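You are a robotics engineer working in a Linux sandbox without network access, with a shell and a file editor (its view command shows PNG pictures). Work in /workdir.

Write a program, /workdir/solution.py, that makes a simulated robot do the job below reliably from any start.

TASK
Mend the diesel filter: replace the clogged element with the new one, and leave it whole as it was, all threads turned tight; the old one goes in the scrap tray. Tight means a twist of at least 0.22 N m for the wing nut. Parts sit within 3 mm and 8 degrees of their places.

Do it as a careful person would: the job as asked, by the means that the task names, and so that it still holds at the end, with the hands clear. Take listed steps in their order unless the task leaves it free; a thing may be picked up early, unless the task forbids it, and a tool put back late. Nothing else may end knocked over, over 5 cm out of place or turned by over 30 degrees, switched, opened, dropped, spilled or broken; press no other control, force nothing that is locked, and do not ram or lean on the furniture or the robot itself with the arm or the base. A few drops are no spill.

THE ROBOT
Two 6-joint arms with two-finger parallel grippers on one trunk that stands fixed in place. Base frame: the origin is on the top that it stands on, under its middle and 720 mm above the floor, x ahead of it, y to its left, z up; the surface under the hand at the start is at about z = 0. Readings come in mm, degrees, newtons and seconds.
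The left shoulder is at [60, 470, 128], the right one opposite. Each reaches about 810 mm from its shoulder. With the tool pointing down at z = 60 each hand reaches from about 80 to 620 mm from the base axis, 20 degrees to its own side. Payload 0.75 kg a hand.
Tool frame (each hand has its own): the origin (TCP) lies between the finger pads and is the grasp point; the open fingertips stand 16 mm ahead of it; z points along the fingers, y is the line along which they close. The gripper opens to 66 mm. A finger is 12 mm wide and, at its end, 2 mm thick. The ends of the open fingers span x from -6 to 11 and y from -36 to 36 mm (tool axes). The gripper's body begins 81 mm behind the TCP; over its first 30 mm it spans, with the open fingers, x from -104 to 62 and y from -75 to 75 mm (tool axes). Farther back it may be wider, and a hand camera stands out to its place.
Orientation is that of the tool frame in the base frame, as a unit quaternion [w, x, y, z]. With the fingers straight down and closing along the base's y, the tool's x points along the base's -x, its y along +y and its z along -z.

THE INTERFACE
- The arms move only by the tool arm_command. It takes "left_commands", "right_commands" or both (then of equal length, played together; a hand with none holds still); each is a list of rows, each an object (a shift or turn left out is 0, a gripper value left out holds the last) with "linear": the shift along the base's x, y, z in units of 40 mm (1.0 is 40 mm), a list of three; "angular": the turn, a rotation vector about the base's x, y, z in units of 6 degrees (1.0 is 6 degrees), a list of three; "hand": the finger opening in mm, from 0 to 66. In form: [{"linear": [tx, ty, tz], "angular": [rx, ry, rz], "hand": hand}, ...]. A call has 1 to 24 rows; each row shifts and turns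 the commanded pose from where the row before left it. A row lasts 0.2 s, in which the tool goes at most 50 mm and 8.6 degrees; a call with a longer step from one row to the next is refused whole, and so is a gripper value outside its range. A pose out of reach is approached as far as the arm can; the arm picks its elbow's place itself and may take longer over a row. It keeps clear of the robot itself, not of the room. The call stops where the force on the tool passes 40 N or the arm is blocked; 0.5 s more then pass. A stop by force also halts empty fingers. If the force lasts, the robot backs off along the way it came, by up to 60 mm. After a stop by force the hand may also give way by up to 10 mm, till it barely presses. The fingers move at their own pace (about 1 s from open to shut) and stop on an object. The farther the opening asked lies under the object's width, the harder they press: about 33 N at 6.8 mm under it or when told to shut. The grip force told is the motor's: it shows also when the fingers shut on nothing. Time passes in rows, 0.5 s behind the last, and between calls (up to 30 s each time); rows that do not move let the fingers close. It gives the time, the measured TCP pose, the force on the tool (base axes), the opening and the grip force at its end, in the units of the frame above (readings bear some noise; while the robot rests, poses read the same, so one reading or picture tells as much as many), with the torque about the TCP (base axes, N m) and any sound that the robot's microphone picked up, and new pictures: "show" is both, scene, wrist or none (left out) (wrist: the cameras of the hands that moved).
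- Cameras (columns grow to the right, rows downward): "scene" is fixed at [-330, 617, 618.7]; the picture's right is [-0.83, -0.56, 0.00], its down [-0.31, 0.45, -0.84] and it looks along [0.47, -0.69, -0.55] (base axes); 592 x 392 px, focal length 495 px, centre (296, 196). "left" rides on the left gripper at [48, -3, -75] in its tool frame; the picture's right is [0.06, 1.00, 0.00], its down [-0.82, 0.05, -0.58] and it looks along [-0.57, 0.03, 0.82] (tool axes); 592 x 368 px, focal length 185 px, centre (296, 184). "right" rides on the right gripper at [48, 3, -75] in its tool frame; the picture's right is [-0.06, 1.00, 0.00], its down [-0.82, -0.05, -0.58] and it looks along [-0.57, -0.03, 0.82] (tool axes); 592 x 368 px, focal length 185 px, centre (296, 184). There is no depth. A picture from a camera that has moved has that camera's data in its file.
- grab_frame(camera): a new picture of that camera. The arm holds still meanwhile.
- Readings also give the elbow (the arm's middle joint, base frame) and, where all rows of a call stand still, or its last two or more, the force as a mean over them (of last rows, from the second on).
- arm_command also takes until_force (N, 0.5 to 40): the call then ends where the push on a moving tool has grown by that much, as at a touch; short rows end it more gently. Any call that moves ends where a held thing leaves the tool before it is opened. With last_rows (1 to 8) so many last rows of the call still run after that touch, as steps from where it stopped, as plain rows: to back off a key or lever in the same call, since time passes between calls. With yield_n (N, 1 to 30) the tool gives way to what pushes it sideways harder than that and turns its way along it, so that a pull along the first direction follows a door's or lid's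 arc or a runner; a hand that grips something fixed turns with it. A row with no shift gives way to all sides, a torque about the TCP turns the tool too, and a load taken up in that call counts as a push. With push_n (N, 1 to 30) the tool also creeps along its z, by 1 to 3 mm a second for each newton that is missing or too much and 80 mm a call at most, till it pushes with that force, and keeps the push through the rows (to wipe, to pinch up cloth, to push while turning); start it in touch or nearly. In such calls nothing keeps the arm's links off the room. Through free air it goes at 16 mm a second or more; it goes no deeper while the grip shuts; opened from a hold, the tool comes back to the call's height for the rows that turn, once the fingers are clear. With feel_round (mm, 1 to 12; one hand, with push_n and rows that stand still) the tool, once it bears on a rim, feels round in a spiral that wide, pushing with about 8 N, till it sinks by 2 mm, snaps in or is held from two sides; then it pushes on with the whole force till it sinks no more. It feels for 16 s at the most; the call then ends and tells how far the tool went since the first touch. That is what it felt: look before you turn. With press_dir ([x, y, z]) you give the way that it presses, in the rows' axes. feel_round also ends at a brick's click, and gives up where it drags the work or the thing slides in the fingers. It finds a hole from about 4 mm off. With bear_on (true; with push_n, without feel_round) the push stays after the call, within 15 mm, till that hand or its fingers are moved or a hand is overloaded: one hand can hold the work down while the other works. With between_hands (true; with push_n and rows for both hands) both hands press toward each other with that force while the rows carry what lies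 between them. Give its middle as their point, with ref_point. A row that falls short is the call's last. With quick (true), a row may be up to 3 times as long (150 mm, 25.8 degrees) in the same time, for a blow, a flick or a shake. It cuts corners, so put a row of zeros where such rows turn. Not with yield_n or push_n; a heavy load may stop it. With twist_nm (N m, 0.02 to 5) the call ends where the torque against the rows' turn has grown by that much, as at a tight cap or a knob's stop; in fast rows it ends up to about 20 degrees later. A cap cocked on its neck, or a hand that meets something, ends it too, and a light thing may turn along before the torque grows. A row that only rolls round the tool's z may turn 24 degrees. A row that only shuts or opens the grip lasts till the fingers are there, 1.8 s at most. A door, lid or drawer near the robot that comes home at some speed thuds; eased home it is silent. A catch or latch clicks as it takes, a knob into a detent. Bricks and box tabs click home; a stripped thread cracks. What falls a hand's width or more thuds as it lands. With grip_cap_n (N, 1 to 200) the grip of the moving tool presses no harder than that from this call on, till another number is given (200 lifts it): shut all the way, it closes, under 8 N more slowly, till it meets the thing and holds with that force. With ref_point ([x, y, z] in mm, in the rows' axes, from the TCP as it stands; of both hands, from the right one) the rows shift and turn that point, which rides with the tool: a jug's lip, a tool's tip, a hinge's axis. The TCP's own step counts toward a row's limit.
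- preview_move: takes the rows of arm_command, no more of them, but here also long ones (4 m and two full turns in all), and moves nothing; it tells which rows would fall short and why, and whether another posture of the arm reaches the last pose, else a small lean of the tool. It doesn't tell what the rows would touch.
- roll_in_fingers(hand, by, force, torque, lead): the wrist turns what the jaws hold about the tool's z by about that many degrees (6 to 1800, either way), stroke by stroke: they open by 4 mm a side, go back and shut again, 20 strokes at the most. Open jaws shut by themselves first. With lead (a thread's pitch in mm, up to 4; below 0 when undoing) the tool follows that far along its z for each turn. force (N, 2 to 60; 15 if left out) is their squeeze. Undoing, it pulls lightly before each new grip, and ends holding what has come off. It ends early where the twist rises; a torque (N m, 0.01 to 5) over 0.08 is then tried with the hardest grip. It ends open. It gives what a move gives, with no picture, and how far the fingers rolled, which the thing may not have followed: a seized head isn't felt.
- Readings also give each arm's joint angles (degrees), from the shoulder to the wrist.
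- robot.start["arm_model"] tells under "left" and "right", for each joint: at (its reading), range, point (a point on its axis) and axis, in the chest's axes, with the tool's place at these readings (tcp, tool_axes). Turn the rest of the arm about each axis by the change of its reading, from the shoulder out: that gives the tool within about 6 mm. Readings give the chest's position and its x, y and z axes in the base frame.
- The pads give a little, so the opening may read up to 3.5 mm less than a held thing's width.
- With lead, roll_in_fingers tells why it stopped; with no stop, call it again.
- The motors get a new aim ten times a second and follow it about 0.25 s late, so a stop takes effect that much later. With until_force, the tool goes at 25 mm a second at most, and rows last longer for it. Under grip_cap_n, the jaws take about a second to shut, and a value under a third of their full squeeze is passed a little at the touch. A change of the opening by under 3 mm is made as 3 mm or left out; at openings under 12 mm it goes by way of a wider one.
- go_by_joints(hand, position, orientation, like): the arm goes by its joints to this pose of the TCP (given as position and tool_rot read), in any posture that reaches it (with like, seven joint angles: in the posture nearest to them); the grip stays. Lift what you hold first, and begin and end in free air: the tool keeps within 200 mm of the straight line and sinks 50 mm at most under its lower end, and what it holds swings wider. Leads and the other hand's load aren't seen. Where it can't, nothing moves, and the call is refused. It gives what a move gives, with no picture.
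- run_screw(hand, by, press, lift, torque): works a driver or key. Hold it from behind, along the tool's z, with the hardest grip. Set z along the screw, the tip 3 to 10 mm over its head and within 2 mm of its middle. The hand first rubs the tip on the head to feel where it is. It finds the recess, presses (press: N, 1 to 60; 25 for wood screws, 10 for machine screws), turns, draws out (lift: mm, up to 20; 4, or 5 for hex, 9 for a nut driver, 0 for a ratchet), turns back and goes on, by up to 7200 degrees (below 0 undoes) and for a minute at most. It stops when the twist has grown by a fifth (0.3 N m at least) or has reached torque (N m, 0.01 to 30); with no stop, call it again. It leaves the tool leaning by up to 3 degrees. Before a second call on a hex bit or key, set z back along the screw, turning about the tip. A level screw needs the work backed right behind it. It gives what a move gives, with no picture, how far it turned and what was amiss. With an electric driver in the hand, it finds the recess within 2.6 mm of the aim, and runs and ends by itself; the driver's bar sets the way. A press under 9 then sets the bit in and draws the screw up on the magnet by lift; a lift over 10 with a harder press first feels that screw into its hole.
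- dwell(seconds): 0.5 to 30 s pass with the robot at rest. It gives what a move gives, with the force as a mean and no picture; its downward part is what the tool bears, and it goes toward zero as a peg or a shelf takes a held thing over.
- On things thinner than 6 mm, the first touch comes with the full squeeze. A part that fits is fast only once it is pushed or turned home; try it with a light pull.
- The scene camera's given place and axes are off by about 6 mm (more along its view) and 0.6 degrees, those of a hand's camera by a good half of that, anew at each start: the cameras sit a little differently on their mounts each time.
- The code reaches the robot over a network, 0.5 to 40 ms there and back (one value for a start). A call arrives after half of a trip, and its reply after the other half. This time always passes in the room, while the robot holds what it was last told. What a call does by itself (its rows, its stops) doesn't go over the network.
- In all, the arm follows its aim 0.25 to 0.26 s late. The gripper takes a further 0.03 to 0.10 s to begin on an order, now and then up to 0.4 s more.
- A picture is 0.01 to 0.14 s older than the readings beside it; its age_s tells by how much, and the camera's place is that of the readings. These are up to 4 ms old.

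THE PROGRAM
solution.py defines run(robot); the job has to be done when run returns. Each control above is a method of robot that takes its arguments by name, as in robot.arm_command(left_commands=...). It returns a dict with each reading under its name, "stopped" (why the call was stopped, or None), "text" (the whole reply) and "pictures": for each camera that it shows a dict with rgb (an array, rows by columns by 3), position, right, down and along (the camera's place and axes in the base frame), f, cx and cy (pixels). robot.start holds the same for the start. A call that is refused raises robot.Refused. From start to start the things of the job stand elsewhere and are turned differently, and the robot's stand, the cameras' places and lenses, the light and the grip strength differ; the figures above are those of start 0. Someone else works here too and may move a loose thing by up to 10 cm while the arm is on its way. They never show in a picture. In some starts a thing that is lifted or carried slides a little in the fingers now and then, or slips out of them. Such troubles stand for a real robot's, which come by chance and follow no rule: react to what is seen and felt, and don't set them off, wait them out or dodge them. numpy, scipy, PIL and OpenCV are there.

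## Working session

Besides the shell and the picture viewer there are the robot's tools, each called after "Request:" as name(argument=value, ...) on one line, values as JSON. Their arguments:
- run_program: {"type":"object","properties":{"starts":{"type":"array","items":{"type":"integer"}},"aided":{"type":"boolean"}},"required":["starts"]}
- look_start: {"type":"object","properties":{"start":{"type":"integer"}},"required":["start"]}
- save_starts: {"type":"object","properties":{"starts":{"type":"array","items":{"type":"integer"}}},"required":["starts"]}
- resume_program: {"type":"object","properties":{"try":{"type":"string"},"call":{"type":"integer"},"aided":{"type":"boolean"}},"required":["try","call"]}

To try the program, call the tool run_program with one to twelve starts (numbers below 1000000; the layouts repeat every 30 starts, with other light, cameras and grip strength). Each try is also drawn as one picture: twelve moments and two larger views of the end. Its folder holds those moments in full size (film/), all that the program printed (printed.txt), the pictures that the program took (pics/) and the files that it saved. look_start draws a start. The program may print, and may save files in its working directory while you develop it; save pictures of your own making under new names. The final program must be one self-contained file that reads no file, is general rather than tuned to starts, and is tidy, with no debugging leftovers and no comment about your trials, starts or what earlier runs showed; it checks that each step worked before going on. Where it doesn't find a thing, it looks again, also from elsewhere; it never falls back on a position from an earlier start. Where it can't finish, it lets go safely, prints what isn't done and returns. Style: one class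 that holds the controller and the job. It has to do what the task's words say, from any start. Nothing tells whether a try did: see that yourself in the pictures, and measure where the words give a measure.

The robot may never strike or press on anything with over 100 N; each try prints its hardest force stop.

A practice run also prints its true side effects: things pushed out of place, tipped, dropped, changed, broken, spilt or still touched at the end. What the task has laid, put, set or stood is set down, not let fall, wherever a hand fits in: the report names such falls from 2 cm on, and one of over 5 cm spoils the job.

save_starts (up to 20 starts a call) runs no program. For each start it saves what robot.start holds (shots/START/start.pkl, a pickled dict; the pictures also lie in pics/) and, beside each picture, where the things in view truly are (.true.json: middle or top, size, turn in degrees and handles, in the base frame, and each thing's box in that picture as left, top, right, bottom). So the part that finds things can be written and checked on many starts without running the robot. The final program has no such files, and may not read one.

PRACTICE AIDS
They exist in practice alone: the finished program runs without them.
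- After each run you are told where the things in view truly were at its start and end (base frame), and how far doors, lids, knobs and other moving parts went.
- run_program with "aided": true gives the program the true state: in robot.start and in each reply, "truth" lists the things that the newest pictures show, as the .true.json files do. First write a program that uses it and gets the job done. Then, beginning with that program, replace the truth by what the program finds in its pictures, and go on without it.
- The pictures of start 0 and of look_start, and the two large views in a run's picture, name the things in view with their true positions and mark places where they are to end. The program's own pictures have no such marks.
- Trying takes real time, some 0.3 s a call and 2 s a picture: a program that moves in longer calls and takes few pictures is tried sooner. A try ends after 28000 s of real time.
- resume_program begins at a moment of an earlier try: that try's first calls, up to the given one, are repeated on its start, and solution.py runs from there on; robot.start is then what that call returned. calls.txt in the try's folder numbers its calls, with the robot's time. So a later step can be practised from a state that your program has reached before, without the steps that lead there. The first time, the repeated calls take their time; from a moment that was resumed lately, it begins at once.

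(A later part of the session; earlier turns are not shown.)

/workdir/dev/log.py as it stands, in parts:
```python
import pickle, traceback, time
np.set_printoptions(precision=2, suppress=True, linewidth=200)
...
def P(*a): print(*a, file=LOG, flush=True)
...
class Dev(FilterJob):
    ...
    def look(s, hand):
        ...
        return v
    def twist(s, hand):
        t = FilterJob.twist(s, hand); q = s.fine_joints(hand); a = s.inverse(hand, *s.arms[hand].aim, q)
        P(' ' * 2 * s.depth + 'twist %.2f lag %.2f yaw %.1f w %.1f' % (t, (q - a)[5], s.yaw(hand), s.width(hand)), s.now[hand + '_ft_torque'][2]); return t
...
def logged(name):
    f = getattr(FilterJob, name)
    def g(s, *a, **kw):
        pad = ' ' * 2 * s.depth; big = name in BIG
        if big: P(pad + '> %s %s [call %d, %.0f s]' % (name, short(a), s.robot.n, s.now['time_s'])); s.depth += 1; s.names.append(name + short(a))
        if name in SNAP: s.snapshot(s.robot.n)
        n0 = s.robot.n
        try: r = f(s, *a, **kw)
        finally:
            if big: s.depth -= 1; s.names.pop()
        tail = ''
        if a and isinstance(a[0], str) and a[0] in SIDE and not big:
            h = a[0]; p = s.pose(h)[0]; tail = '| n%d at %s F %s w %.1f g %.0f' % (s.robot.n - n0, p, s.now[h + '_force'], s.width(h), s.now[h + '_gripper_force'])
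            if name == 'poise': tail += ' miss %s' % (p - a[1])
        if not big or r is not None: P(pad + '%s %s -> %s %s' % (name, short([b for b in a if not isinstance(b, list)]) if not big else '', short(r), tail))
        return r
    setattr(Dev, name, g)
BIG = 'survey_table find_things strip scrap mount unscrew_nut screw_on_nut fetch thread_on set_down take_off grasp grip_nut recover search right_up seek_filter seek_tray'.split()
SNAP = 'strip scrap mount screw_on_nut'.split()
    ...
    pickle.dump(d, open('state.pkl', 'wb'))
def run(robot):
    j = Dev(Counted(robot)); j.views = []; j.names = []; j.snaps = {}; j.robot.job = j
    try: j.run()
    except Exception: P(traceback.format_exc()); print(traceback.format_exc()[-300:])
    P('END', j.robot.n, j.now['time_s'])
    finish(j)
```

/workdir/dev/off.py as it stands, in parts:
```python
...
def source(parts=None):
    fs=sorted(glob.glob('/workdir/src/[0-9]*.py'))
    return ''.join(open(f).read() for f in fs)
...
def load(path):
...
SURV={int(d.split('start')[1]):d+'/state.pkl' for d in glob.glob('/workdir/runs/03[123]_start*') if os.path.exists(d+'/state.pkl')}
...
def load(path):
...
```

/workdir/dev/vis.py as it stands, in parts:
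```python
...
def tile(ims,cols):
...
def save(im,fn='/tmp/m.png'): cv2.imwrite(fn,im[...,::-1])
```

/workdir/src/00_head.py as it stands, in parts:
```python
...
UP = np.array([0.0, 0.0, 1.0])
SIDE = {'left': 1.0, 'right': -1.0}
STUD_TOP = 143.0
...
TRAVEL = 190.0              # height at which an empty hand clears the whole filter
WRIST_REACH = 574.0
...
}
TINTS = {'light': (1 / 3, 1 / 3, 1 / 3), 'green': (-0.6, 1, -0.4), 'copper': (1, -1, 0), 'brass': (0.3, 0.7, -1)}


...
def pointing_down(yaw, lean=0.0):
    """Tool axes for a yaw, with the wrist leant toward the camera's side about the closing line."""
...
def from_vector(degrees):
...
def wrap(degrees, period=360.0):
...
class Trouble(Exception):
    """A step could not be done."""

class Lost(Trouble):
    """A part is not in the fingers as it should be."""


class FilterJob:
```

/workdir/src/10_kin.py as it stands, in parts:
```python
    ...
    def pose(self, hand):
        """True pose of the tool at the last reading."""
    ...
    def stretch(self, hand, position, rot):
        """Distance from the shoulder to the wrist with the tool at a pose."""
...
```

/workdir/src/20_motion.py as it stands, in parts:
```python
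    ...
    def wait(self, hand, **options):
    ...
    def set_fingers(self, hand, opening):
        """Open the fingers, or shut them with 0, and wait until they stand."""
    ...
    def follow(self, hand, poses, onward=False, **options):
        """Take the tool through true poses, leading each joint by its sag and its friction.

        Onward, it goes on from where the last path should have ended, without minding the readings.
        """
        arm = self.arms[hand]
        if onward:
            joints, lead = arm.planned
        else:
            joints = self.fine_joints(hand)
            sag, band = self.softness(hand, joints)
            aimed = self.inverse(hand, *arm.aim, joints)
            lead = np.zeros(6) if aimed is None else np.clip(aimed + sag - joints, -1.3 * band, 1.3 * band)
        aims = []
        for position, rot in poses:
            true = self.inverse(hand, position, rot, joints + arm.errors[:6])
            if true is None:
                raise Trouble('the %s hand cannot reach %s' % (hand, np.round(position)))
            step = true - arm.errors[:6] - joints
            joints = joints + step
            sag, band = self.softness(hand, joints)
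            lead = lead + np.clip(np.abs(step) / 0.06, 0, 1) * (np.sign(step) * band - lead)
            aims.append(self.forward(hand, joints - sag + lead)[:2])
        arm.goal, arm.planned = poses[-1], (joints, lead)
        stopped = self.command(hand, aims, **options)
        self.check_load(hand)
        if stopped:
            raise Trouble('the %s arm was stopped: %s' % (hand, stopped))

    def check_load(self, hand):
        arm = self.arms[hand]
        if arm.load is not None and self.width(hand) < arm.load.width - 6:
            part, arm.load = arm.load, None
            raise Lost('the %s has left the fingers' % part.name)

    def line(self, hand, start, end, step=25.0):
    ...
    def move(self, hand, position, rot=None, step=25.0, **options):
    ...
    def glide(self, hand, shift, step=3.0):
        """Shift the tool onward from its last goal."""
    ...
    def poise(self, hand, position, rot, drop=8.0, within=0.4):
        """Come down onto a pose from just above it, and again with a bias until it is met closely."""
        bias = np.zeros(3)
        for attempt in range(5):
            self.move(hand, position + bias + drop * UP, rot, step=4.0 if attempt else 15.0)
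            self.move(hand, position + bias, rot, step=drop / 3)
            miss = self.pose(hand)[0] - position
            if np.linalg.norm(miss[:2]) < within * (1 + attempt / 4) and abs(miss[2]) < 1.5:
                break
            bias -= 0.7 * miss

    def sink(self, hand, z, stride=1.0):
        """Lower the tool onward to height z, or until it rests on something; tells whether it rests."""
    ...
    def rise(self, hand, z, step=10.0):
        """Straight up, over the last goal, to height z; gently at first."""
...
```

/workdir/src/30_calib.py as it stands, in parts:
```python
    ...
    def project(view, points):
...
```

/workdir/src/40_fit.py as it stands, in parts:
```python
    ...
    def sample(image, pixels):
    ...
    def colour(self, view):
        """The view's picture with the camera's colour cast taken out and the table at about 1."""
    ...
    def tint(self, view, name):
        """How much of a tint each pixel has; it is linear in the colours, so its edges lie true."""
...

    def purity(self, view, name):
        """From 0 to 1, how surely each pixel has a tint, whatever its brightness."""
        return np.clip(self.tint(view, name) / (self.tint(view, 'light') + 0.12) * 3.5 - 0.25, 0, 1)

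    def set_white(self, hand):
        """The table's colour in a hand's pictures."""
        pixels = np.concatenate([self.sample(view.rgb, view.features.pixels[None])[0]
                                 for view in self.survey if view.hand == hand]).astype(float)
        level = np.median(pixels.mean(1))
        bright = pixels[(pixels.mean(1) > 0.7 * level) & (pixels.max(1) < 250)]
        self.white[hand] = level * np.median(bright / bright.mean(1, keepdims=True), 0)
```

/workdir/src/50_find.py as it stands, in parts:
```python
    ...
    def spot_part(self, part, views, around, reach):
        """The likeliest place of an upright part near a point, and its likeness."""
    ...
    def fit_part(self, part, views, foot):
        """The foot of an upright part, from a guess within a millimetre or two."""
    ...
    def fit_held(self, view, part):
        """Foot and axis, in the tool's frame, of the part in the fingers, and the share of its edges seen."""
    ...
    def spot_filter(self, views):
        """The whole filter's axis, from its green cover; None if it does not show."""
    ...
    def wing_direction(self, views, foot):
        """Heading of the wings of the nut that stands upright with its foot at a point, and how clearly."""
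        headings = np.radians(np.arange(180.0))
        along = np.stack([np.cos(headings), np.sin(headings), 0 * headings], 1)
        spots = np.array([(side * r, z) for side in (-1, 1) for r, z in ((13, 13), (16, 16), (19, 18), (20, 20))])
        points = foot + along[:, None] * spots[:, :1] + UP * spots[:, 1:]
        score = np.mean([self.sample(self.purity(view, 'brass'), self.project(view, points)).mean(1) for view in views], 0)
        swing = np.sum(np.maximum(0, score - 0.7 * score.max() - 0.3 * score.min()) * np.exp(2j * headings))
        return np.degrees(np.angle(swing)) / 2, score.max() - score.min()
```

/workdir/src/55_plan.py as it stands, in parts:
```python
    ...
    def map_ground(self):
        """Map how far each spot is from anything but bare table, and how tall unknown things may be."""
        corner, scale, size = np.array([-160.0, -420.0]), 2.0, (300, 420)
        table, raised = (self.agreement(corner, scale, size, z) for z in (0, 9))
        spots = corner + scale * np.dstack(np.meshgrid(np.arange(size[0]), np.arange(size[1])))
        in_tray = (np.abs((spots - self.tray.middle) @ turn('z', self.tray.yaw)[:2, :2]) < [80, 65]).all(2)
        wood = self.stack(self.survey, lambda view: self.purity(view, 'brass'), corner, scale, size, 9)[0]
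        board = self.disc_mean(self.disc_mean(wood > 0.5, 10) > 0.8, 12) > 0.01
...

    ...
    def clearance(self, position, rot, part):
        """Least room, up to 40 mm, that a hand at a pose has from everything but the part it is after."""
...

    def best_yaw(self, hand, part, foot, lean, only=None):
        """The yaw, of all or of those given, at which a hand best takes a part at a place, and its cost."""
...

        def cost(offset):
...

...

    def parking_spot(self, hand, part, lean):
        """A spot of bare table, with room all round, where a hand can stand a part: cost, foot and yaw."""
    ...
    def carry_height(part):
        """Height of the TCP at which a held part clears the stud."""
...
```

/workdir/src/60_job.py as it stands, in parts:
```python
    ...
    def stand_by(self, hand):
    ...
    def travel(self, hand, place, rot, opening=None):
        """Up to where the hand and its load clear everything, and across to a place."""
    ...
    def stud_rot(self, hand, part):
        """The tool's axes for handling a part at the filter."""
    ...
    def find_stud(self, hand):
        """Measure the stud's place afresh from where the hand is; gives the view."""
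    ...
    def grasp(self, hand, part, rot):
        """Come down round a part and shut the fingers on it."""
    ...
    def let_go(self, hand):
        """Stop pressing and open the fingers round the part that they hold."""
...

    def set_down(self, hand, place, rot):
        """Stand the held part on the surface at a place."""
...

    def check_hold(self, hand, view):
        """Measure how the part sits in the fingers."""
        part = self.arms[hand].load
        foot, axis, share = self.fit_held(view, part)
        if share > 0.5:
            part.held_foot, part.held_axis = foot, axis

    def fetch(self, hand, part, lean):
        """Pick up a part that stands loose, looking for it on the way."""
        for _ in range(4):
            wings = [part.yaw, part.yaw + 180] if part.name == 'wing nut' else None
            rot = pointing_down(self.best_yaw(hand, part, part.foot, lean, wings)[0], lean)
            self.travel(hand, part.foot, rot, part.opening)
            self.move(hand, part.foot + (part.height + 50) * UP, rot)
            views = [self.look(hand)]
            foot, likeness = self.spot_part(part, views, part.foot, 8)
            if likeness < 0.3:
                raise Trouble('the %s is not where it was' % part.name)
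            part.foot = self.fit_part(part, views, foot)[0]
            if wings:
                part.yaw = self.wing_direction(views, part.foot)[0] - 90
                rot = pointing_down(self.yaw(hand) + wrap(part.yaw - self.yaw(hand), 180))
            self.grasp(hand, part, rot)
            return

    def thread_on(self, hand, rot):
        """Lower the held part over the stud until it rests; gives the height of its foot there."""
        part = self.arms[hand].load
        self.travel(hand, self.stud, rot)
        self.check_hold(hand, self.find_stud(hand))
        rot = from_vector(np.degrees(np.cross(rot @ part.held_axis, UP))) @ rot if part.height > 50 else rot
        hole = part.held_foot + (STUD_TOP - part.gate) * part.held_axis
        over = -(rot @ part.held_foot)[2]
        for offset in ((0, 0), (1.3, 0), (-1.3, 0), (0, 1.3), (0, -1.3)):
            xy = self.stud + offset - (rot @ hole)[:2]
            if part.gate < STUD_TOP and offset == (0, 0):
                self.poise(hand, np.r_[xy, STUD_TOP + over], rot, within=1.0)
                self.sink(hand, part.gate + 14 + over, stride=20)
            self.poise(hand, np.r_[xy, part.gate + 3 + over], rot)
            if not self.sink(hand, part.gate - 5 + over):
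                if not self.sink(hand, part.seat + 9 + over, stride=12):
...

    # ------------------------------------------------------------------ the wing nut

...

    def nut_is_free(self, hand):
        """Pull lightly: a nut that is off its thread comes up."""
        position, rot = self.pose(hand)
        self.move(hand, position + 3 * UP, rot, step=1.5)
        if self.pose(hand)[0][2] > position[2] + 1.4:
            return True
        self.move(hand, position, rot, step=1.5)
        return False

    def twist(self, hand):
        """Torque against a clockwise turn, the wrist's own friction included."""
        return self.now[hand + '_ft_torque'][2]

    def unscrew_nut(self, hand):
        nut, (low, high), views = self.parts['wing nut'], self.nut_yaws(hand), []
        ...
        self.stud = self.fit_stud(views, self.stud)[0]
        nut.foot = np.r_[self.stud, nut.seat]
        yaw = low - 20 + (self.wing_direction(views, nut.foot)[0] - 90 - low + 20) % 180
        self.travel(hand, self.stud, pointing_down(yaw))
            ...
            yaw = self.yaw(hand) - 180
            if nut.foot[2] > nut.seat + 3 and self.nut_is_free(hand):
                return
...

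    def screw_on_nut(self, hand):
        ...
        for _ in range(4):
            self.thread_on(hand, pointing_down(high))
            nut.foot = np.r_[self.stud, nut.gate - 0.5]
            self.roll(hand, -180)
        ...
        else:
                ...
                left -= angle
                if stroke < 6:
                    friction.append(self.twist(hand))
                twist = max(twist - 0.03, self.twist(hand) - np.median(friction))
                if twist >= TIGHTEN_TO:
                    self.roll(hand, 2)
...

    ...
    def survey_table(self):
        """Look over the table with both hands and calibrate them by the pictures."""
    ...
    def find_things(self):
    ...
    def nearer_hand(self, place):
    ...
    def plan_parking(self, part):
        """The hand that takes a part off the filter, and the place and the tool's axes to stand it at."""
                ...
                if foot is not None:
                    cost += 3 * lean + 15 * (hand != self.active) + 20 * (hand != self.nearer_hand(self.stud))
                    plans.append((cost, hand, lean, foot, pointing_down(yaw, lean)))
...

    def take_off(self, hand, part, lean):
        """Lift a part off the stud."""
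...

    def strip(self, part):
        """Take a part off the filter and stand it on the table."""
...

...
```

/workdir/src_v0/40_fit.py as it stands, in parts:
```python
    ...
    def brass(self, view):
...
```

View /tmp/m.png

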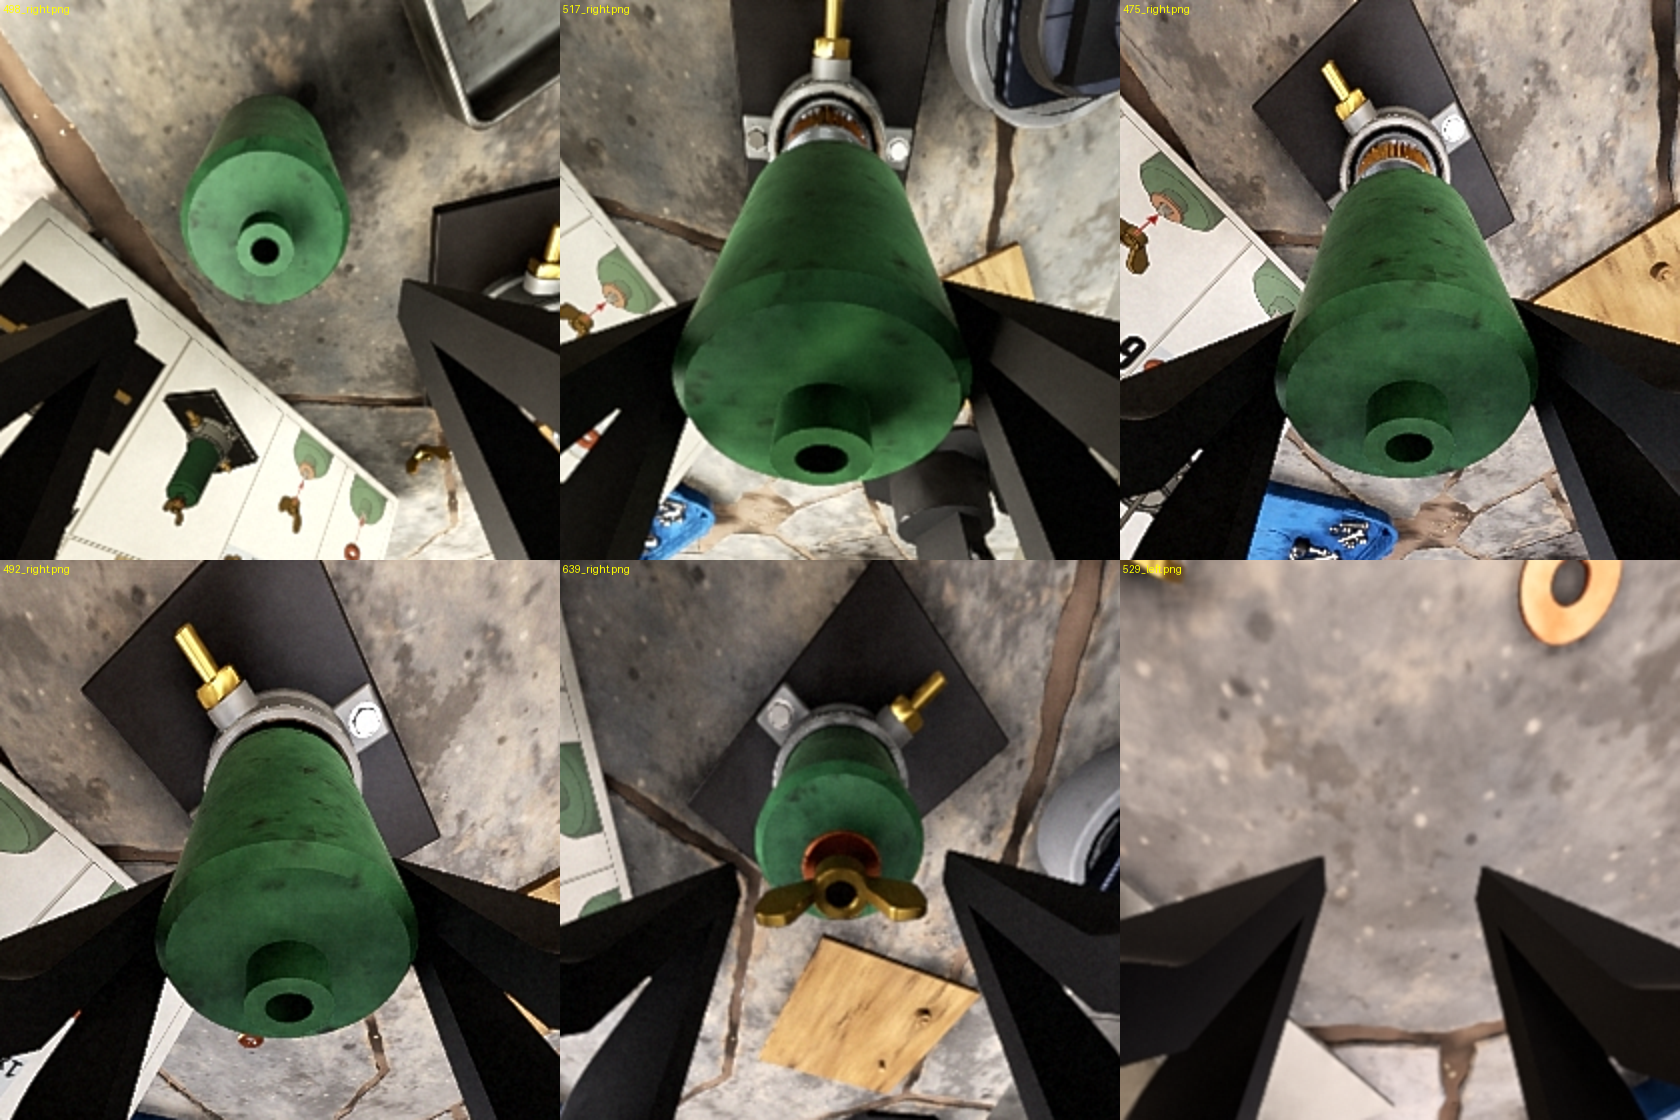

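```bash
cd /workdir && for r in 6 15 3 11; do echo == $r; grep -E 'nut_is_free|plan_parking' runs/035_start$r/out.txt | cut -c1-120 | sed -E 's/ +/ /g'; grep -c turn_nut runs/035_start$r/out.txt;  awk '/strip \(washer/{exit} /turn_nut/{gsub(/[(),]/," "); s+=$3} END{print "total", s}' runs/035_start$r/out.txt; grep -A1 -B1 fit_held runs/035_start$r/out.txt | grep -E 'fit_held' | sed -E 's/ +/ /g; s/fit_held .view, //' | tr '\n' ';' | cut -c1-900; echo; done
```

```text
== 6
 plan_parking (wing nut) -> (right, 0, [ -4. -204. 0.], R) 
 nut_is_free (right) -> False | n2 at [144.34 -24.09 159.03] F [0.3, 3.4, 2.2] w 41.7 g 25
 nut_is_free (right) -> False | n2 at [144.32 -25.04 162.1 ] F [1.5, 5.5, -3.4] w 42.6 g 24
 nut_is_free (right) -> False | n2 at [144.46 -25.57 161.16] F [0.7, 6.2, 1.7] w 42.3 g 24
 nut_is_free (right) -> False | n2 at [144.15 -25.71 165.13] F [1.4, 6.8, 1.6] w 43.4 g 24
 nut_is_free (right) -> True | n1 at [144.53 -25.4 166.66] F [0.2, -1.2, -2.4] w 43.1 g 24
 plan_parking (washer) -> (left, 0, [236. 108. 0.], R) 
 plan_parking (cover) -> (left, 4.00, [ 44. 144. 0.], R) 
 plan_parking (spring) -> (right, 0, [ 248. -120. 0.], R) 
 nut_is_free (right) -> False | n2 at [144.01 -26.06 162.33] F [2.0, 6.5, -3.7] w 42.6 g 24
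75
total 1702.98
 wing nut) -> ([ 0.28 -0.27 22. ], [-0.01 0. -1. ], 0.74) ; washer) -> ([-2.71 0.08 15.6 ], [-0.01 0. -1. ], 0.74) ; cover) -> ([ 3.51 0.17 64.52], [-0.05 0. -1. ], 0.89) ; spring) -> ([-0.7 0.04 19.58], [ 0.01 0. -1. ], 0.50) ; old element) -> ([ 1.72 -0.01 50.22], [-0.03 0. -1. ], 0.76) ; new element) -> ([-2.53 -0.16 50.48], [ 0.03 0. -1. ], 0.81) ; spring) -> ([-0.75 0.13 21.29], [ 0. 0. -1.], 0.69) ; cover) -> ([ 4.04 0.05 66.68], [-0.05 0. -1. ], 0.80) ; washer) -> ([ 0.49 0.09 17.38], [-0. 0. -1.], 0.77) ; washer) -> ([ 0.21 0.24 17.48], [-0.01 0. -1. ], 0.80) ; wing nut) -> ([-0.01 -0.26 21.77], [-0.02 0. -1. ], 0.90) ;

== 15
 plan_parking (wing nut) -> (left, 0, [272. 180. 0.], R) 
 nut_is_free (left) -> False | n2 at [242.41 4.29 161.04] F [3.9, -9.4, 3.6] w 42.6 g 33
 nut_is_free (left) -> False | n2 at [242.71 5.03 162.77] F [3.9, -8.4, 3.0] w 42.8 g 32
 nut_is_free (left) -> False | n2 at [242.59 5.02 162.95] F [-1.4, 2.6, -0.2] w 42.8 g 33
 nut_is_free (left) -> False | n2 at [242.52 5.51 162.59] F [4.1, -8.9, 3.5] w 42.6 g 32
 nut_is_free (left) -> True | n1 at [242.61 5.31 165.57] F [-0.8, 3.7, 0.7] w 43.0 g 33
 plan_parking (washer) -> (left, 0, [368. 216. 0.], R) 
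 plan_parking (cover) -> (right, 6.00, [ 296. -168. 0.], R) 
 plan_parking (spring) -> (left, 0, [236. 264. 0.], R) 
10
total 1694.22
 wing nut) -> ([-0.12 0.18 21.83], [-0. 0. -1.], 0.61) ; washer) -> ([-1.86 0.1 14.06], [-0.04 0. -1. ], 0.89) ; cover) -> ([ 7.63 0.5 66.66], [-0.09 0. -1. ], 0.81) ; spring) -> ([ 0.12 0.09 21.31], [ 0.02 0. -1. ], 0.53) ; old element) -> ([ 1.71 0.08 49.81], [-0.01 0. -1. ], 0.84) ; new element) -> ([-0.2 -0.26 50.78], [ 0. 0. -1.], 0.73) ; spring) -> ([ 1.32 0.01 20.96], [ 0.01 0. -1. ], 0.67) ; cover) -> ([ 6.61 0.29 67.02], [-0.09 0. -1. ], 0.86) ; cover) -> ([ 7.17 0.39 66.12], [-0.09 0. -1. ], 0.82) ; cover) -> ([ 6.65 0.39 65.94], [-0.08 0. -1. ], 0.88) ;

== 3
 plan_parking (wing nut) -> (left, 0, [212. 180. 0.], R) 
 nut_is_free (left) -> False | n2 at [127.35 34.02 163.85] F [0.4, -2.7, -0.1] w 43.4 g 33
 nut_is_free (left) -> False | n2 at [126.46 35.43 163.35] F [-0.7, -3.6, 0.2] w 42.8 g 32
 nut_is_free (left) -> False | n2 at [125.19 38.39 165.06] F [-1.6, 8.3, -4.4] w 43.3 g 32
 nut_is_free (left) -> False | n2 at [124.29 41.21 164.37] F [-0.4, 1.8, -4.8] w 42.8 g 33
 nut_is_free (left) -> True | n1 at [124.79 42.18 168.77] F [0.1, -0.4, -2.0] w 42.8 g 33
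 plan_parking (washer) -> (left, 0, [176. 264. 0.], R) 
 plan_parking (cover) -> (right, 8.00, [ 224. -108. 0.], R) 
 plan_parking (spring) -> (left, 0, [272. 360. 0.], R) 
10
total 1717.42
 wing nut) -> ([ 0.13 0.24 22.67], [-0. 0. -1.], 0.71) ; washer) -> ([-0.55 -0.19 15.28], [-0.01 0. -1. ], 0.93) ; cover) -> ([ 9.76 0.54 65.75], [-0.12 0. -0.99], 0.76) ; spring) -> ([-0.76 0.11 19.52], [ 0.01 0. -1. ], 0.62) ; old element) -> ([ 3.02 0.07 49.4 ], [-0.06 0. -1. ], 0.77) ; new element) -> ([ 0.43 0.25 49.6 ], [-0. 0. -1.], 0.85) ; spring) -> ([ 0.57 0.03 19.88], [ 0.01 0. -1. ], 0.73) ; cover) -> ([ 7.24 0.56 66.5 ], [-0.12 0. -0.99], 0.78) ; cover) -> ([ 7.32 0.79 66.26], [-0.12 0. -0.99], 0.84) ; cover) -> ([ 6.28 0.98 66.58], [-0.1 0. -1. ], 0.82) ;

== 11
 plan_parking (wing nut) -> (right, 0, [ 272. -156. 0.], R) 
 nut_is_free (right) -> False | n2 at [179.29 -9.28 163.57] F [2.2, 9.2, 2.4] w 43.4 g 32
 nut_is_free (right) -> False | n2 at [179.39 -8.89 162.45] F [-0.1, 0.5, 0.2] w 42.7 g 33
 nut_is_free (right) -> False | n2 at [179.47 -8.71 164.19] F [0.5, 4.5, -4.0] w 42.8 g 33
 nut_is_free (right) -> False | n2 at [179.38 -8.68 163.86] F [1.3, 5.1, 3.0] w 42.7 g 33
 nut_is_free (right) -> False | n2 at [179.79 -8.09 165.57] F [0.5, 3.5, 9.0] w 43.4 g 33
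 nut_is_free (right) -> True | n1 at [179.39 -8.33 168.24] F [-0.8, -5.9, -2.7] w 43.4 g 34
 plan_parking (washer) -> (right, 0, [ 248. -252. 0.], R) 
 plan_parking (cover) -> (right, 0.00, [ 8. -156. 0.], R) 
 plan_parking (spring) -> (left, 0, [260. 144. 0.], R) 
 nut_is_free (right) -> False | n2 at [179.21 -9.53 162.81] F [1.9, 7.4, 2.0] w 42.7 g 33
11
total 1942.73
 wing nut) -> ([-1.09 -0.36 22.52], [ 0.01 0. -1. ], 0.88) ; washer) -> ([-1.34 0.05 15.12], [-0.01 0. -1. ], 0.96) ; cover) -> ([-0.92 -0.04 67.98], [ 0.01 0. -1. ], 0.82) ; spring) -> ([-0.26 0.12 20.61], [ 0.02 0. -1. ], 0.75) ; old element) -> ([ 0.42 0.17 49.47], [-0. 0. -1.], 0.79) ; new element) -> ([ 0.22 0.01 49.95], [-0. 0. -1.], 0.73) ; spring) -> ([ 2.42 0.02 20.28], [-0. 0. -1.], 0.71) ; spring) -> ([ 2.5 0.06 20.56], [ 0. 0. -1.], 0.93) ; spring) -> ([ 2.07 0.13 20.53], [ 0.01 0. -1. ], 0.85) ; cover) -> ([-0.29 -0.45 67.72], [ 0.01 0. -1. ], 0.85) ; washer) -> ([-0.05 -0.04 17.37], [-0.02 0. -1. ], 0.89) ; wing nut) -> ([ 0.84 -0.11 22.1 ], [-0.02 0. -1. ], 0.80) ;
```

```bash
cd /workdir && cat > /tmp/a.py <<'E'
exec(open('/workdir/dev/off.py').read())
import json
from PIL import Image
# colours of brass, wood, green, copper in several starts
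ims=[]
for r in ('034_start0','035_start6','035_start15','035_start3','035_start11'):
    fs=sorted(glob.glob('runs/%s/pics/*_[lr]*.png'%r))
    for f in (fs[18],fs[23]):
        im=np.array(Image.open(f).convert('RGB'))[40:240,196:396]; c=im.astype(np.float32)+8
        R,G,B=c[...,0],c[...,1],c[...,2]
        y=np.clip((np.minimum(R,G)-B)/(np.minimum(R,G))*3-0.9,0,1)*np.clip(3.3-1.7*R/G,0,1)
        ims.append(np.vstack([im,np.uint8(255*np.dstack([y]*3))]))
im=np.array(Image.open('runs/035_start11/pics/639_right.png').convert('RGB'))[40:240,196:396]; c=im.astype(np.float32)+8
R,G,B=c[...,0],c[...,1],c[...,2]
y=np.clip((np.minimum(R,G)-B)/(np.minimum(R,G))*3-0.9,0,1)*np.clip(3.3-1.7*R/G,0,1)
ims.append(np.vstack([im,np.uint8(255*np.dstack([y]*3))]))
save(tile(ims,6))
E
python3 /tmp/a.py
```

```text
(no output)
```

View /tmp/m.png

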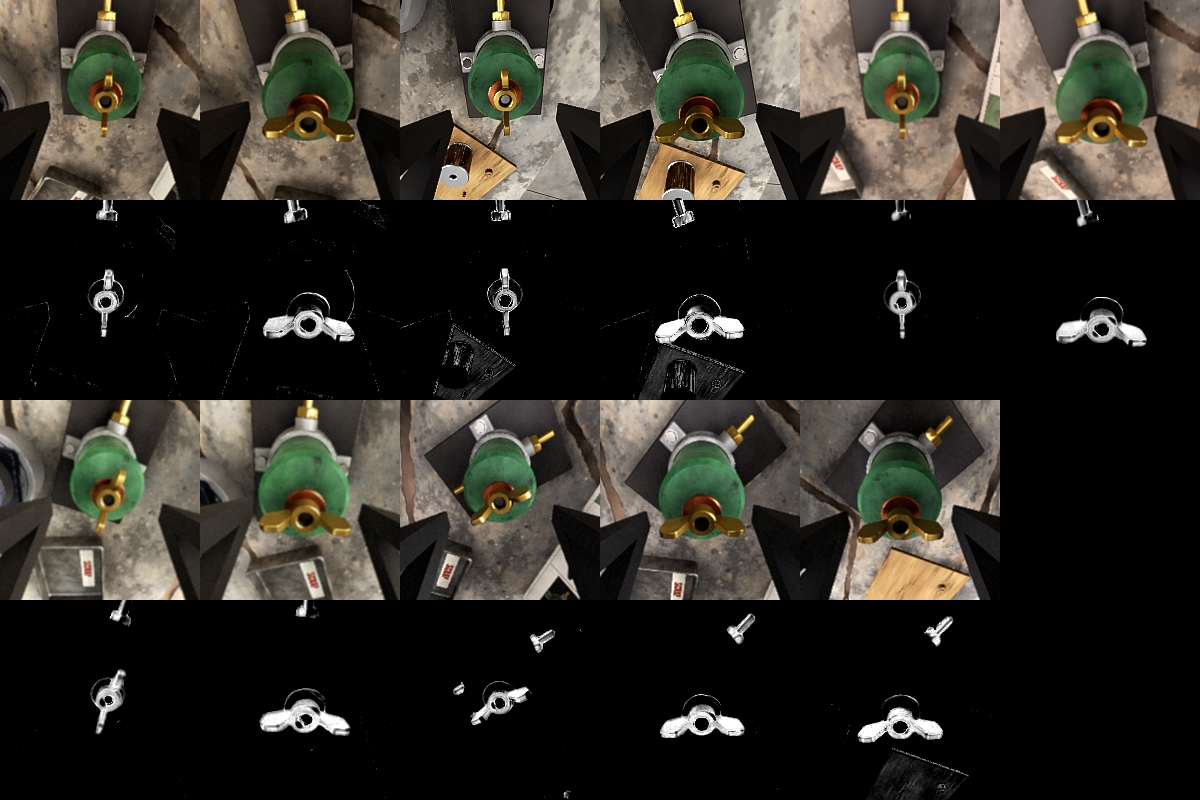

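```bash
cd /workdir && python3 - <<'E'
def sub(p, a, b, n=1):
    s=open(p).read(); assert s.count(a)>=1, (p,a); open(p,'w').write(s.replace(a,b) if n==0 else s.replace(a,b,n))
def between(p, a, b, new):
    s=open(p).read(); i=s.index(a); k=s.index(b,i) if b else len(s); open(p,'w').write(s[:i]+new+s[k:])
H='src/00_head.py'
sub(H,"""TINTS = {'light': (1 / 3, 1 / 3, 1 / 3), 'green': (-0.6, 1, -0.4), 'copper': (1, -1, 0), 'brass': (0.3, 0.7, -1)}
""","""TINTS = {'light': (1 / 3, 1 / 3, 1 / 3), 'green': (-0.6, 1, -0.4), 'copper': (1, -1, 0), 'wood': (0.3, 0.7, -1)}
SPIRAL = [0.9 * np.sqrt(k) * np.array([np.cos(2.4 * k), np.sin(2.4 * k)]) for k in range(22)]
""")
between(H,"class Lost(Trouble)",None,'''class Mishap(Trouble):
    """A step went wrong in a way that another try may mend."""


''')
sub('src/55_plan.py',"self.purity(view, 'brass')","self.purity(view, 'wood')")
F='src/40_fit.py'
between(F,"    def purity(","    def set_white",'''    def purity(self, view, name):
        """From 0 to 1, how surely each pixel has a tint, whatever its brightness."""
        if name == 'brass':
            red, green, blue = np.moveaxis(self.colour(view) + 0.06, 2, 0)
            return np.clip(2.2 - 3 * blue / np.minimum(red, green), 0, 1) * np.clip(3.7 - 2.2 * red / green, 0, 1)
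        return np.clip(self.tint(view, name) / (self.tint(view, 'light') + 0.12) * 3.5 - 0.25, 0, 1)

''')
M='src/20_motion.py'
sub(M,"raise Lost(","raise Mishap(",0)
sub(M,"""        self.check_load(hand)
        if stopped:
            raise Trouble(""","""        if stopped:
            self.wait(hand)
        self.check_load(hand)
        if stopped:
            raise Mishap(""")
sub(M,"part, arm.load = arm.load, None\n","part, arm.load = arm.load, None\n            part.foot = np.r_[self.pose(hand)[0][:2], 0]\n")
sub(M,"abs(miss[2]) < 1.5","abs(miss[2]) < 2.5")
J='src/60_job.py'
sub(J,"raise Lost(","raise Mishap(",0)
between(J,"    def set_down(","    # ------------------------------------------------------------------ the wing nut",'''    def check_hold(self, hand, view):
        """Measure how the part sits in the fingers."""
        part = self.arms[hand].load
        foot, axis, share = self.fit_held(view, part)
        if share > 0.5:
            part.held_foot = foot
            if part.height > 50 or axis @ part.held_axis < np.cos(np.radians(3)):
                part.held_axis = axis

    def held_pose(self, part, rot, foot, slant=(0, 0)):
        """The tool's pose, near the given axes, that has the held part's foot at a point and its axis up."""
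        rot = from_vector(np.degrees(np.cross(rot @ part.held_axis, np.r_[slant, 1]))) @ rot
        return foot - rot @ part.held_foot, rot

    def held_point(self, hand, up=0.0):
        """The point of the held part's axis that lies so far over its foot."""
        part, (position, rot) = self.arms[hand].load, self.pose(hand)
        return position + rot @ (part.held_foot + up * part.held_axis)

    def set_down(self, hand, place, rot):
        """Stand the held part on the surface at a place."""
        part = self.arms[hand].load
        self.travel(hand, place, rot)
        self.check_hold(hand, self.look(hand))
        position, rot = self.held_pose(part, rot, place)
        self.move(hand, position + 25 * UP, rot, step=20)
        self.move(hand, position + 6 * UP, rot, step=5)
        self.sink(hand, position[2] - 12)
        self.let_go(hand)
        part.foot[2], part.mounted, part.hand, part.yaw = place[2], False, hand, self.yaw(hand)

    def look_round(self, hand, place, part):
        """Views of a place from several sides."""
        views, heading = [], self.heading(hand, place)
        for offset in (-110, 0, 110):
            rot = pointing_down(heading + offset)
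            position = np.r_[place[:2], TRAVEL] - 10 * rot[:, 0]
            while self.stretch(hand, position, rot) > WRIST_REACH or self.clearance(position, rot, part) < 12:
                position += 15 * self.homeward(hand, position)
            self.travel(hand, position, rot, 66)
            views.append(self.look(hand))
        return views

    def search(self, hand, part):
        """Find a loose part near the place where it last was."""
        views = self.look_round(hand, part.foot, part)
        foot, likeness = max((self.spot_part(part, views, np.r_[part.foot[:2], level], 130) for level in (0, 9)),
                             key=lambda entry: entry[1])
        if likeness < 0.3:
            raise Trouble('the %s does not show' % part.name)
        part.foot = foot
        if part.name == 'wing nut':
            part.yaw = self.wing_direction(views, foot)[0] - 90

    def fetch(self, hand, part, lean):
        """Pick up a part that stands loose, looking for it on the way."""
        wings = [part.yaw, part.yaw + 180] if part.name == 'wing nut' else None
        rot = pointing_down(self.best_yaw(hand, part, part.foot, lean, wings)[0], lean)
        self.travel(hand, part.foot, rot, part.opening)
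        self.move(hand, part.foot + (part.height + 50) * UP, rot)
        views = [self.look(hand)]
        foot, likeness = self.spot_part(part, views, part.foot, 8)
        if likeness < 0.35:
            raise Mishap('the %s is not where it was' % part.name)
        part.foot = self.fit_part(part, views, foot)[0]
        if wings:
            part.yaw = self.wing_direction(views, part.foot)[0] - 90
            rot = pointing_down(self.yaw(hand) + wrap(part.yaw - self.yaw(hand), 180))
        self.grasp(hand, part, rot)

    def lower(self, hand, height, stride=1.0):
        """Lower the held part's foot to a height, or until it rests; tells whether it rests."""
        return self.sink(hand, self.pose(hand)[0][2] - self.held_point(hand)[2] + height, stride)

    def find_tip(self, hand, rot):
        """Bring the held part's hole onto the stud's tip, feeling for it in a spiral."""
        part = self.arms[hand].load
        self.travel(hand, self.stud, rot)
        self.check_hold(hand, self.find_stud(hand))
        if part.gate < STUD_TOP:
            self.poise(hand, *self.held_pose(part, rot, np.r_[self.stud, STUD_TOP + 4]), within=1.0)
            if self.lower(hand, part.gate + 14, stride=20):
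                raise Mishap('the %s does not go over the element' % part.name)
        for offset in SPIRAL:
            self.poise(hand, *self.held_pose(part, rot, np.r_[self.stud + offset, part.gate + 5]), drop=5)
            if not self.lower(hand, part.gate - 6) or part.name == 'wing nut':
                return
            self.rise(hand, self.pose(hand)[0][2] + 6)
            self.check_hold(hand, self.look(hand))
        raise Mishap('the %s does not go over the stud' % part.name)

    def slide_home(self, hand, rot):
        """Lower a part that is on the stud to its seat; where it catches, swing its other end in a spiral."""
        part, hole = self.arms[hand].load, STUD_TOP - self.arms[hand].load.gate
        xy = self.held_point(hand, hole)[:2]
        for offset in SPIRAL[1:14]:
            if not self.lower(hand, part.seat + 10, stride=12):
                self.lower(hand, part.seat - 5)
            height = self.held_point(hand)[2]
            if height < part.seat + 3.5:
                return
            self.rise(hand, self.pose(hand)[0][2] + 4)
            slant = offset / part.height * (part.height > 50)
            foot = np.r_[xy - hole * slant + 0.5 * offset * (part.height < 50), height + 3]
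            self.poise(hand, *self.held_pose(part, rot, foot, slant), drop=2, within=0.6)

''')
between(J,"    def nut_is_free(","    def twist(",'''    def nut_is_free(self, hand):
        """Pull lightly: a nut that is off its thread comes up."""
        position, rot = self.pose(hand)
        self.move(hand, position + 2 * UP, rot, step=1.0)
        for _ in range(6):
            if self.now[hand + '_force'][2] < -7:
                break
            if self.pose(hand)[0][2] > position[2] + 3.5:
                return True
            self.glide(hand, 1.2 * UP)
        self.move(hand, position, rot, step=1.5)
        return False

''')
sub(J,"nut.foot[2] > nut.seat + 3 and","nut.foot[2] > nut.seat + 5.1 and")
sub(J,"        nut.foot = np.r_[self.stud, nut.seat]\n","        nut.foot = np.r_[self.stud, nut.seat if nut.foot is None else nut.foot[2]]\n")
sub(J,"            self.thread_on(hand, pointing_down(high))\n","            self.find_tip(hand, pointing_down(high))\n")
sub(J,"""                if stroke < 6:
                    friction.append(self.twist(hand))
                twist = max(twist - 0.03, self.twist(hand) - np.median(friction))
""","""                reading = self.twist(hand)
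                friction += [reading] * (stroke < 6)
                twist = max(twist - 0.03, reading - np.median(friction))
""")
sub(J,"20 * (hand != self.nearer_hand(self.stud))","40 * (hand != self.nearer_hand(self.stud))")
between(J,"    def strip(","def run(robot)",'''    def get(self, hand, part, lean):
        """Take a part from the stud or from where it stands, and lift it clear."""
        if not part.mounted:
            self.fetch(hand, part, lean)
        elif part.name == 'wing nut':
            self.unscrew_nut(hand)
        else:
            self.take_off(hand, part, lean)
        self.rise(hand, self.carry_height(part), step=8)

    def strip(self, part):
        """Take a part off the filter and stand it on the table."""
        if part.mounted:
            hand, lean, place, rot = self.plan_parking(part)
            self.get(hand, part, lean)
            self.set_down(hand, place, rot)

    def scrap(self, part):
        hand = self.nearer_hand(self.tray.middle)
        lean = self.stud_rot(hand, part)[1]
        self.get(hand, part, lean)
        place = np.r_[self.tray.middle, 4]
        self.set_down(hand, place, pointing_down(self.best_yaw(hand, part, place, lean)[0], lean))
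        self.rise(hand, 130)
        self.look(hand)

    def mount(self, part):
        hand = part.hand or self.nearer_hand(part.foot)
        lean = self.stud_rot(hand, part)[1] if part.height > 50 else 0
        rot = pointing_down(self.heading(hand, self.stud), lean)
        self.get(hand, part, lean)
        self.find_tip(hand, rot)
        self.slide_home(hand, rot)
        self.let_go(hand)
        part.mounted = True
        self.rise(hand, TRAVEL - 10)
        view = self.find_stud(hand)
        self.spot_part(part, [view], np.r_[self.stud, part.seat], 4)

    def fasten(self, nut):
        self.screw_on_nut(nut.hand)
        self.rise(nut.hand, TRAVEL)
        self.look(nut.hand)

    def recover(self, part):
        """After a mishap: stand a part that is still held, or find where it has got to."""
        hand = self.active
        if self.arms[hand].load is not None:
            _, foot, yaw = self.parking_spot(hand, part, 0)
            self.set_down(hand, foot, pointing_down(yaw))
            return
        self.set_fingers(hand, part.opening)
        self.rise(hand, TRAVEL)
        if np.linalg.norm(part.foot[:2] - self.stud) < 15:
            view = self.find_stud(hand)
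            part.mounted = self.spot_part(part, [view], np.r_[self.stud, part.seat], 4)[1] > 0.35
            if part.mounted:
                return
        part.mounted = False
        self.search(hand, part)

    def persist(self, step, name):
        for _ in range(5):
            try:
                return step(self.parts[name])
            except Mishap as mishap:
                print('%s; looking again' % mishap)
                self.recover(self.parts[name])
        raise Trouble('the %s could not be handled' % name)

    def run(self):
        self.survey_table()
        self.find_things()
        for name in ('wing nut', 'washer', 'cover', 'spring'):
            self.persist(self.strip, name)
        self.persist(self.scrap, 'old element')
        for name in ('new element', 'spring', 'cover', 'washer'):
            self.persist(self.mount, name)
        self.persist(self.fasten, 'wing nut')
        self.stand_by(self.active)


''')
sub('src/55_plan.py',"    def best_yaw(",'''    def homeward(self, hand, position):
        """Level direction from a place to the free room in front of a hand's shoulder."""
        way = np.r_[np.array([200, SIDE[hand] * 250]) - position[:2], 0.4]
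        return way / np.linalg.norm(way)

    def best_yaw(''')
L='dev/log.py'
sub(L,"fetch thread_on set_down","fetch find_tip slide_home fasten set_down")
sub(L,"    def twist(s","    def recover(s, part):\n        P('MISHAP', sys.exc_info()[1]); return FilterJob.recover(s, part)\n    def twist(s")
sub(L,"import pickle,","import sys, pickle,")
sub(L,"    f = getattr(FilterJob, name)","    f = getattr(Dev, name)")
E
cat > /tmp/a.py <<'E'
exec(open('/workdir/dev/off.py').read())
j=load('runs/034_start0/state.pkl')
ims=[]
for v in (j.views[18],j.views[20]):
    ims.append(np.vstack([v.rgb[40:240,196:396],np.uint8(255*np.dstack([j.purity(v,'brass')[40:240,196:396]]*3))]))
    print(j.wing_direction([v],np.r_[v.stud,137.5]))
for s in (1,4,7,9,12,14,17,20,22,26):
    j=load(SURV[s]); 
    if not getattr(j,'white',None):
        j.white={}; [j.set_white(h) for h in SIDE]
    v=j.survey[1]; u=j.project(v,np.r_[j.spot_filter(j.survey),147]).astype(int); u=np.clip(u,100,[492,268])
    c=lambda a:a[u[1]-100:u[1]+100,u[0]-100:u[0]+100]
    ims.append(np.vstack([c(v.rgb),np.uint8(255*np.dstack([c(j.purity(v,'brass'))]*3))]))
save(tile(ims,6))
E
python3 /tmp/a.py
```

```text
Traceback (most recent call last):
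  File "/tmp/a.py", line 2, in <module>
    j=load('runs/034_start0/state.pkl')
  File "<string>", line 51, in load
  File "<string>", line 32, in load
NameError: name 'FilterJob' is not defined
```

View /tmp/m.png

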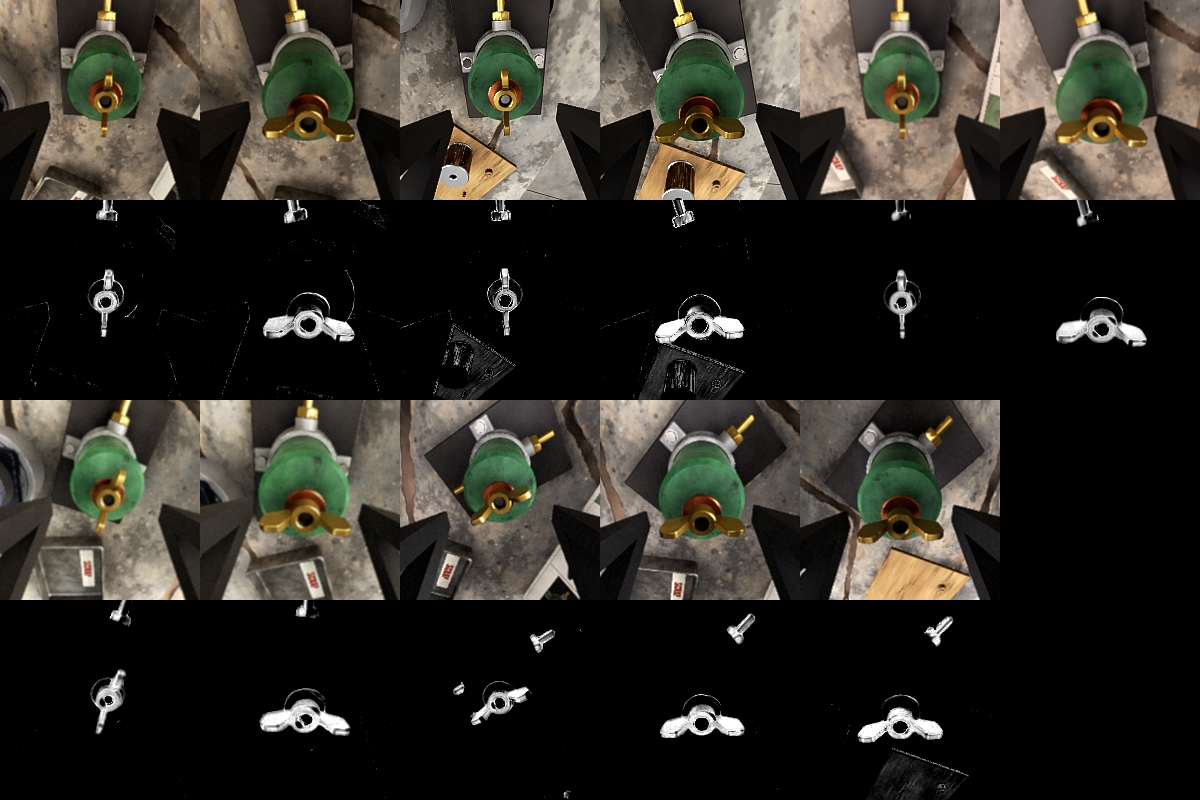

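```bash
cd /workdir && echo "class FilterJob:" >> src/00_head.py && python3 /tmp/a.py
```

```text
(np.float64(-84.88329499302367), np.float32(0.80263376))
(np.float64(-12.403150739451464), np.float32(0.779765))
```

View /tmp/m.png

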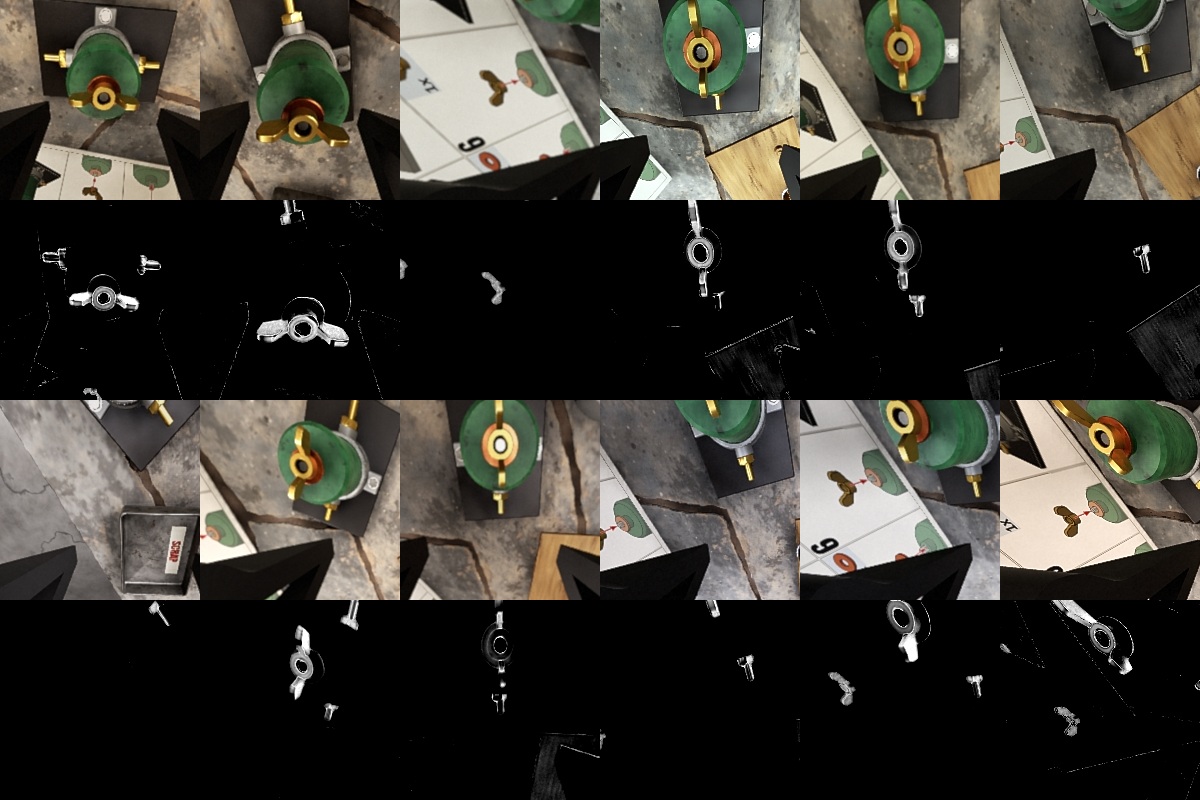

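```bash
cd /workdir && python3 - <<'E'
def sub(p, a, b, n=1):
    s=open(p).read(); assert s.count(a)>=1, (p,a); open(p,'w').write(s.replace(a,b) if n==0 else s.replace(a,b,n))
sub('src/40_fit.py',"2.2 - 3 * blue","2.35 - 3 * blue")
sub('src/50_find.py',"""        score = np.mean([self.sample(self.purity(view, 'brass'), self.project(view, points)).mean(1) for view in views], 0)
""","""        brass = np.mean([self.sample(self.purity(view, 'brass'), self.project(view, points)) for view in views], 0)
        score = np.sqrt(brass[:, :4].mean(1) * brass[:, 4:].mean(1))
""")
E
cat > dev/ed.py <<'E'
def sub(p, a, b, n=1):
    s=open(p).read(); assert s.count(a)>=1, (p,a); open(p,'w').write(s.replace(a,b) if n==0 else s.replace(a,b,n))
def between(p, a, b, new):
    s=open(p).read(); i=s.index(a); k=s.index(b,i) if b else len(s); open(p,'w').write(s[:i]+new+s[k:])
H,I,K,M,C,F,N,P,J=['/workdir/src/'+n for n in '00_head.py 05_init.py 10_kin.py 20_motion.py 30_calib.py 40_fit.py 50_find.py 55_plan.py 60_job.py'.split()]
L='/workdir/dev/log.py'
E
python3 /tmp/a.py; dev/mk.sh dev/log.py; python3 -m pyflakes solution.py 2>&1 | head
```

```text
(np.float64(-84.60836819249161), np.float32(0.86082083))
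(np.float64(-11.800207428228921), np.float32(0.80250996))
python3.13: No module named pyflakes
```

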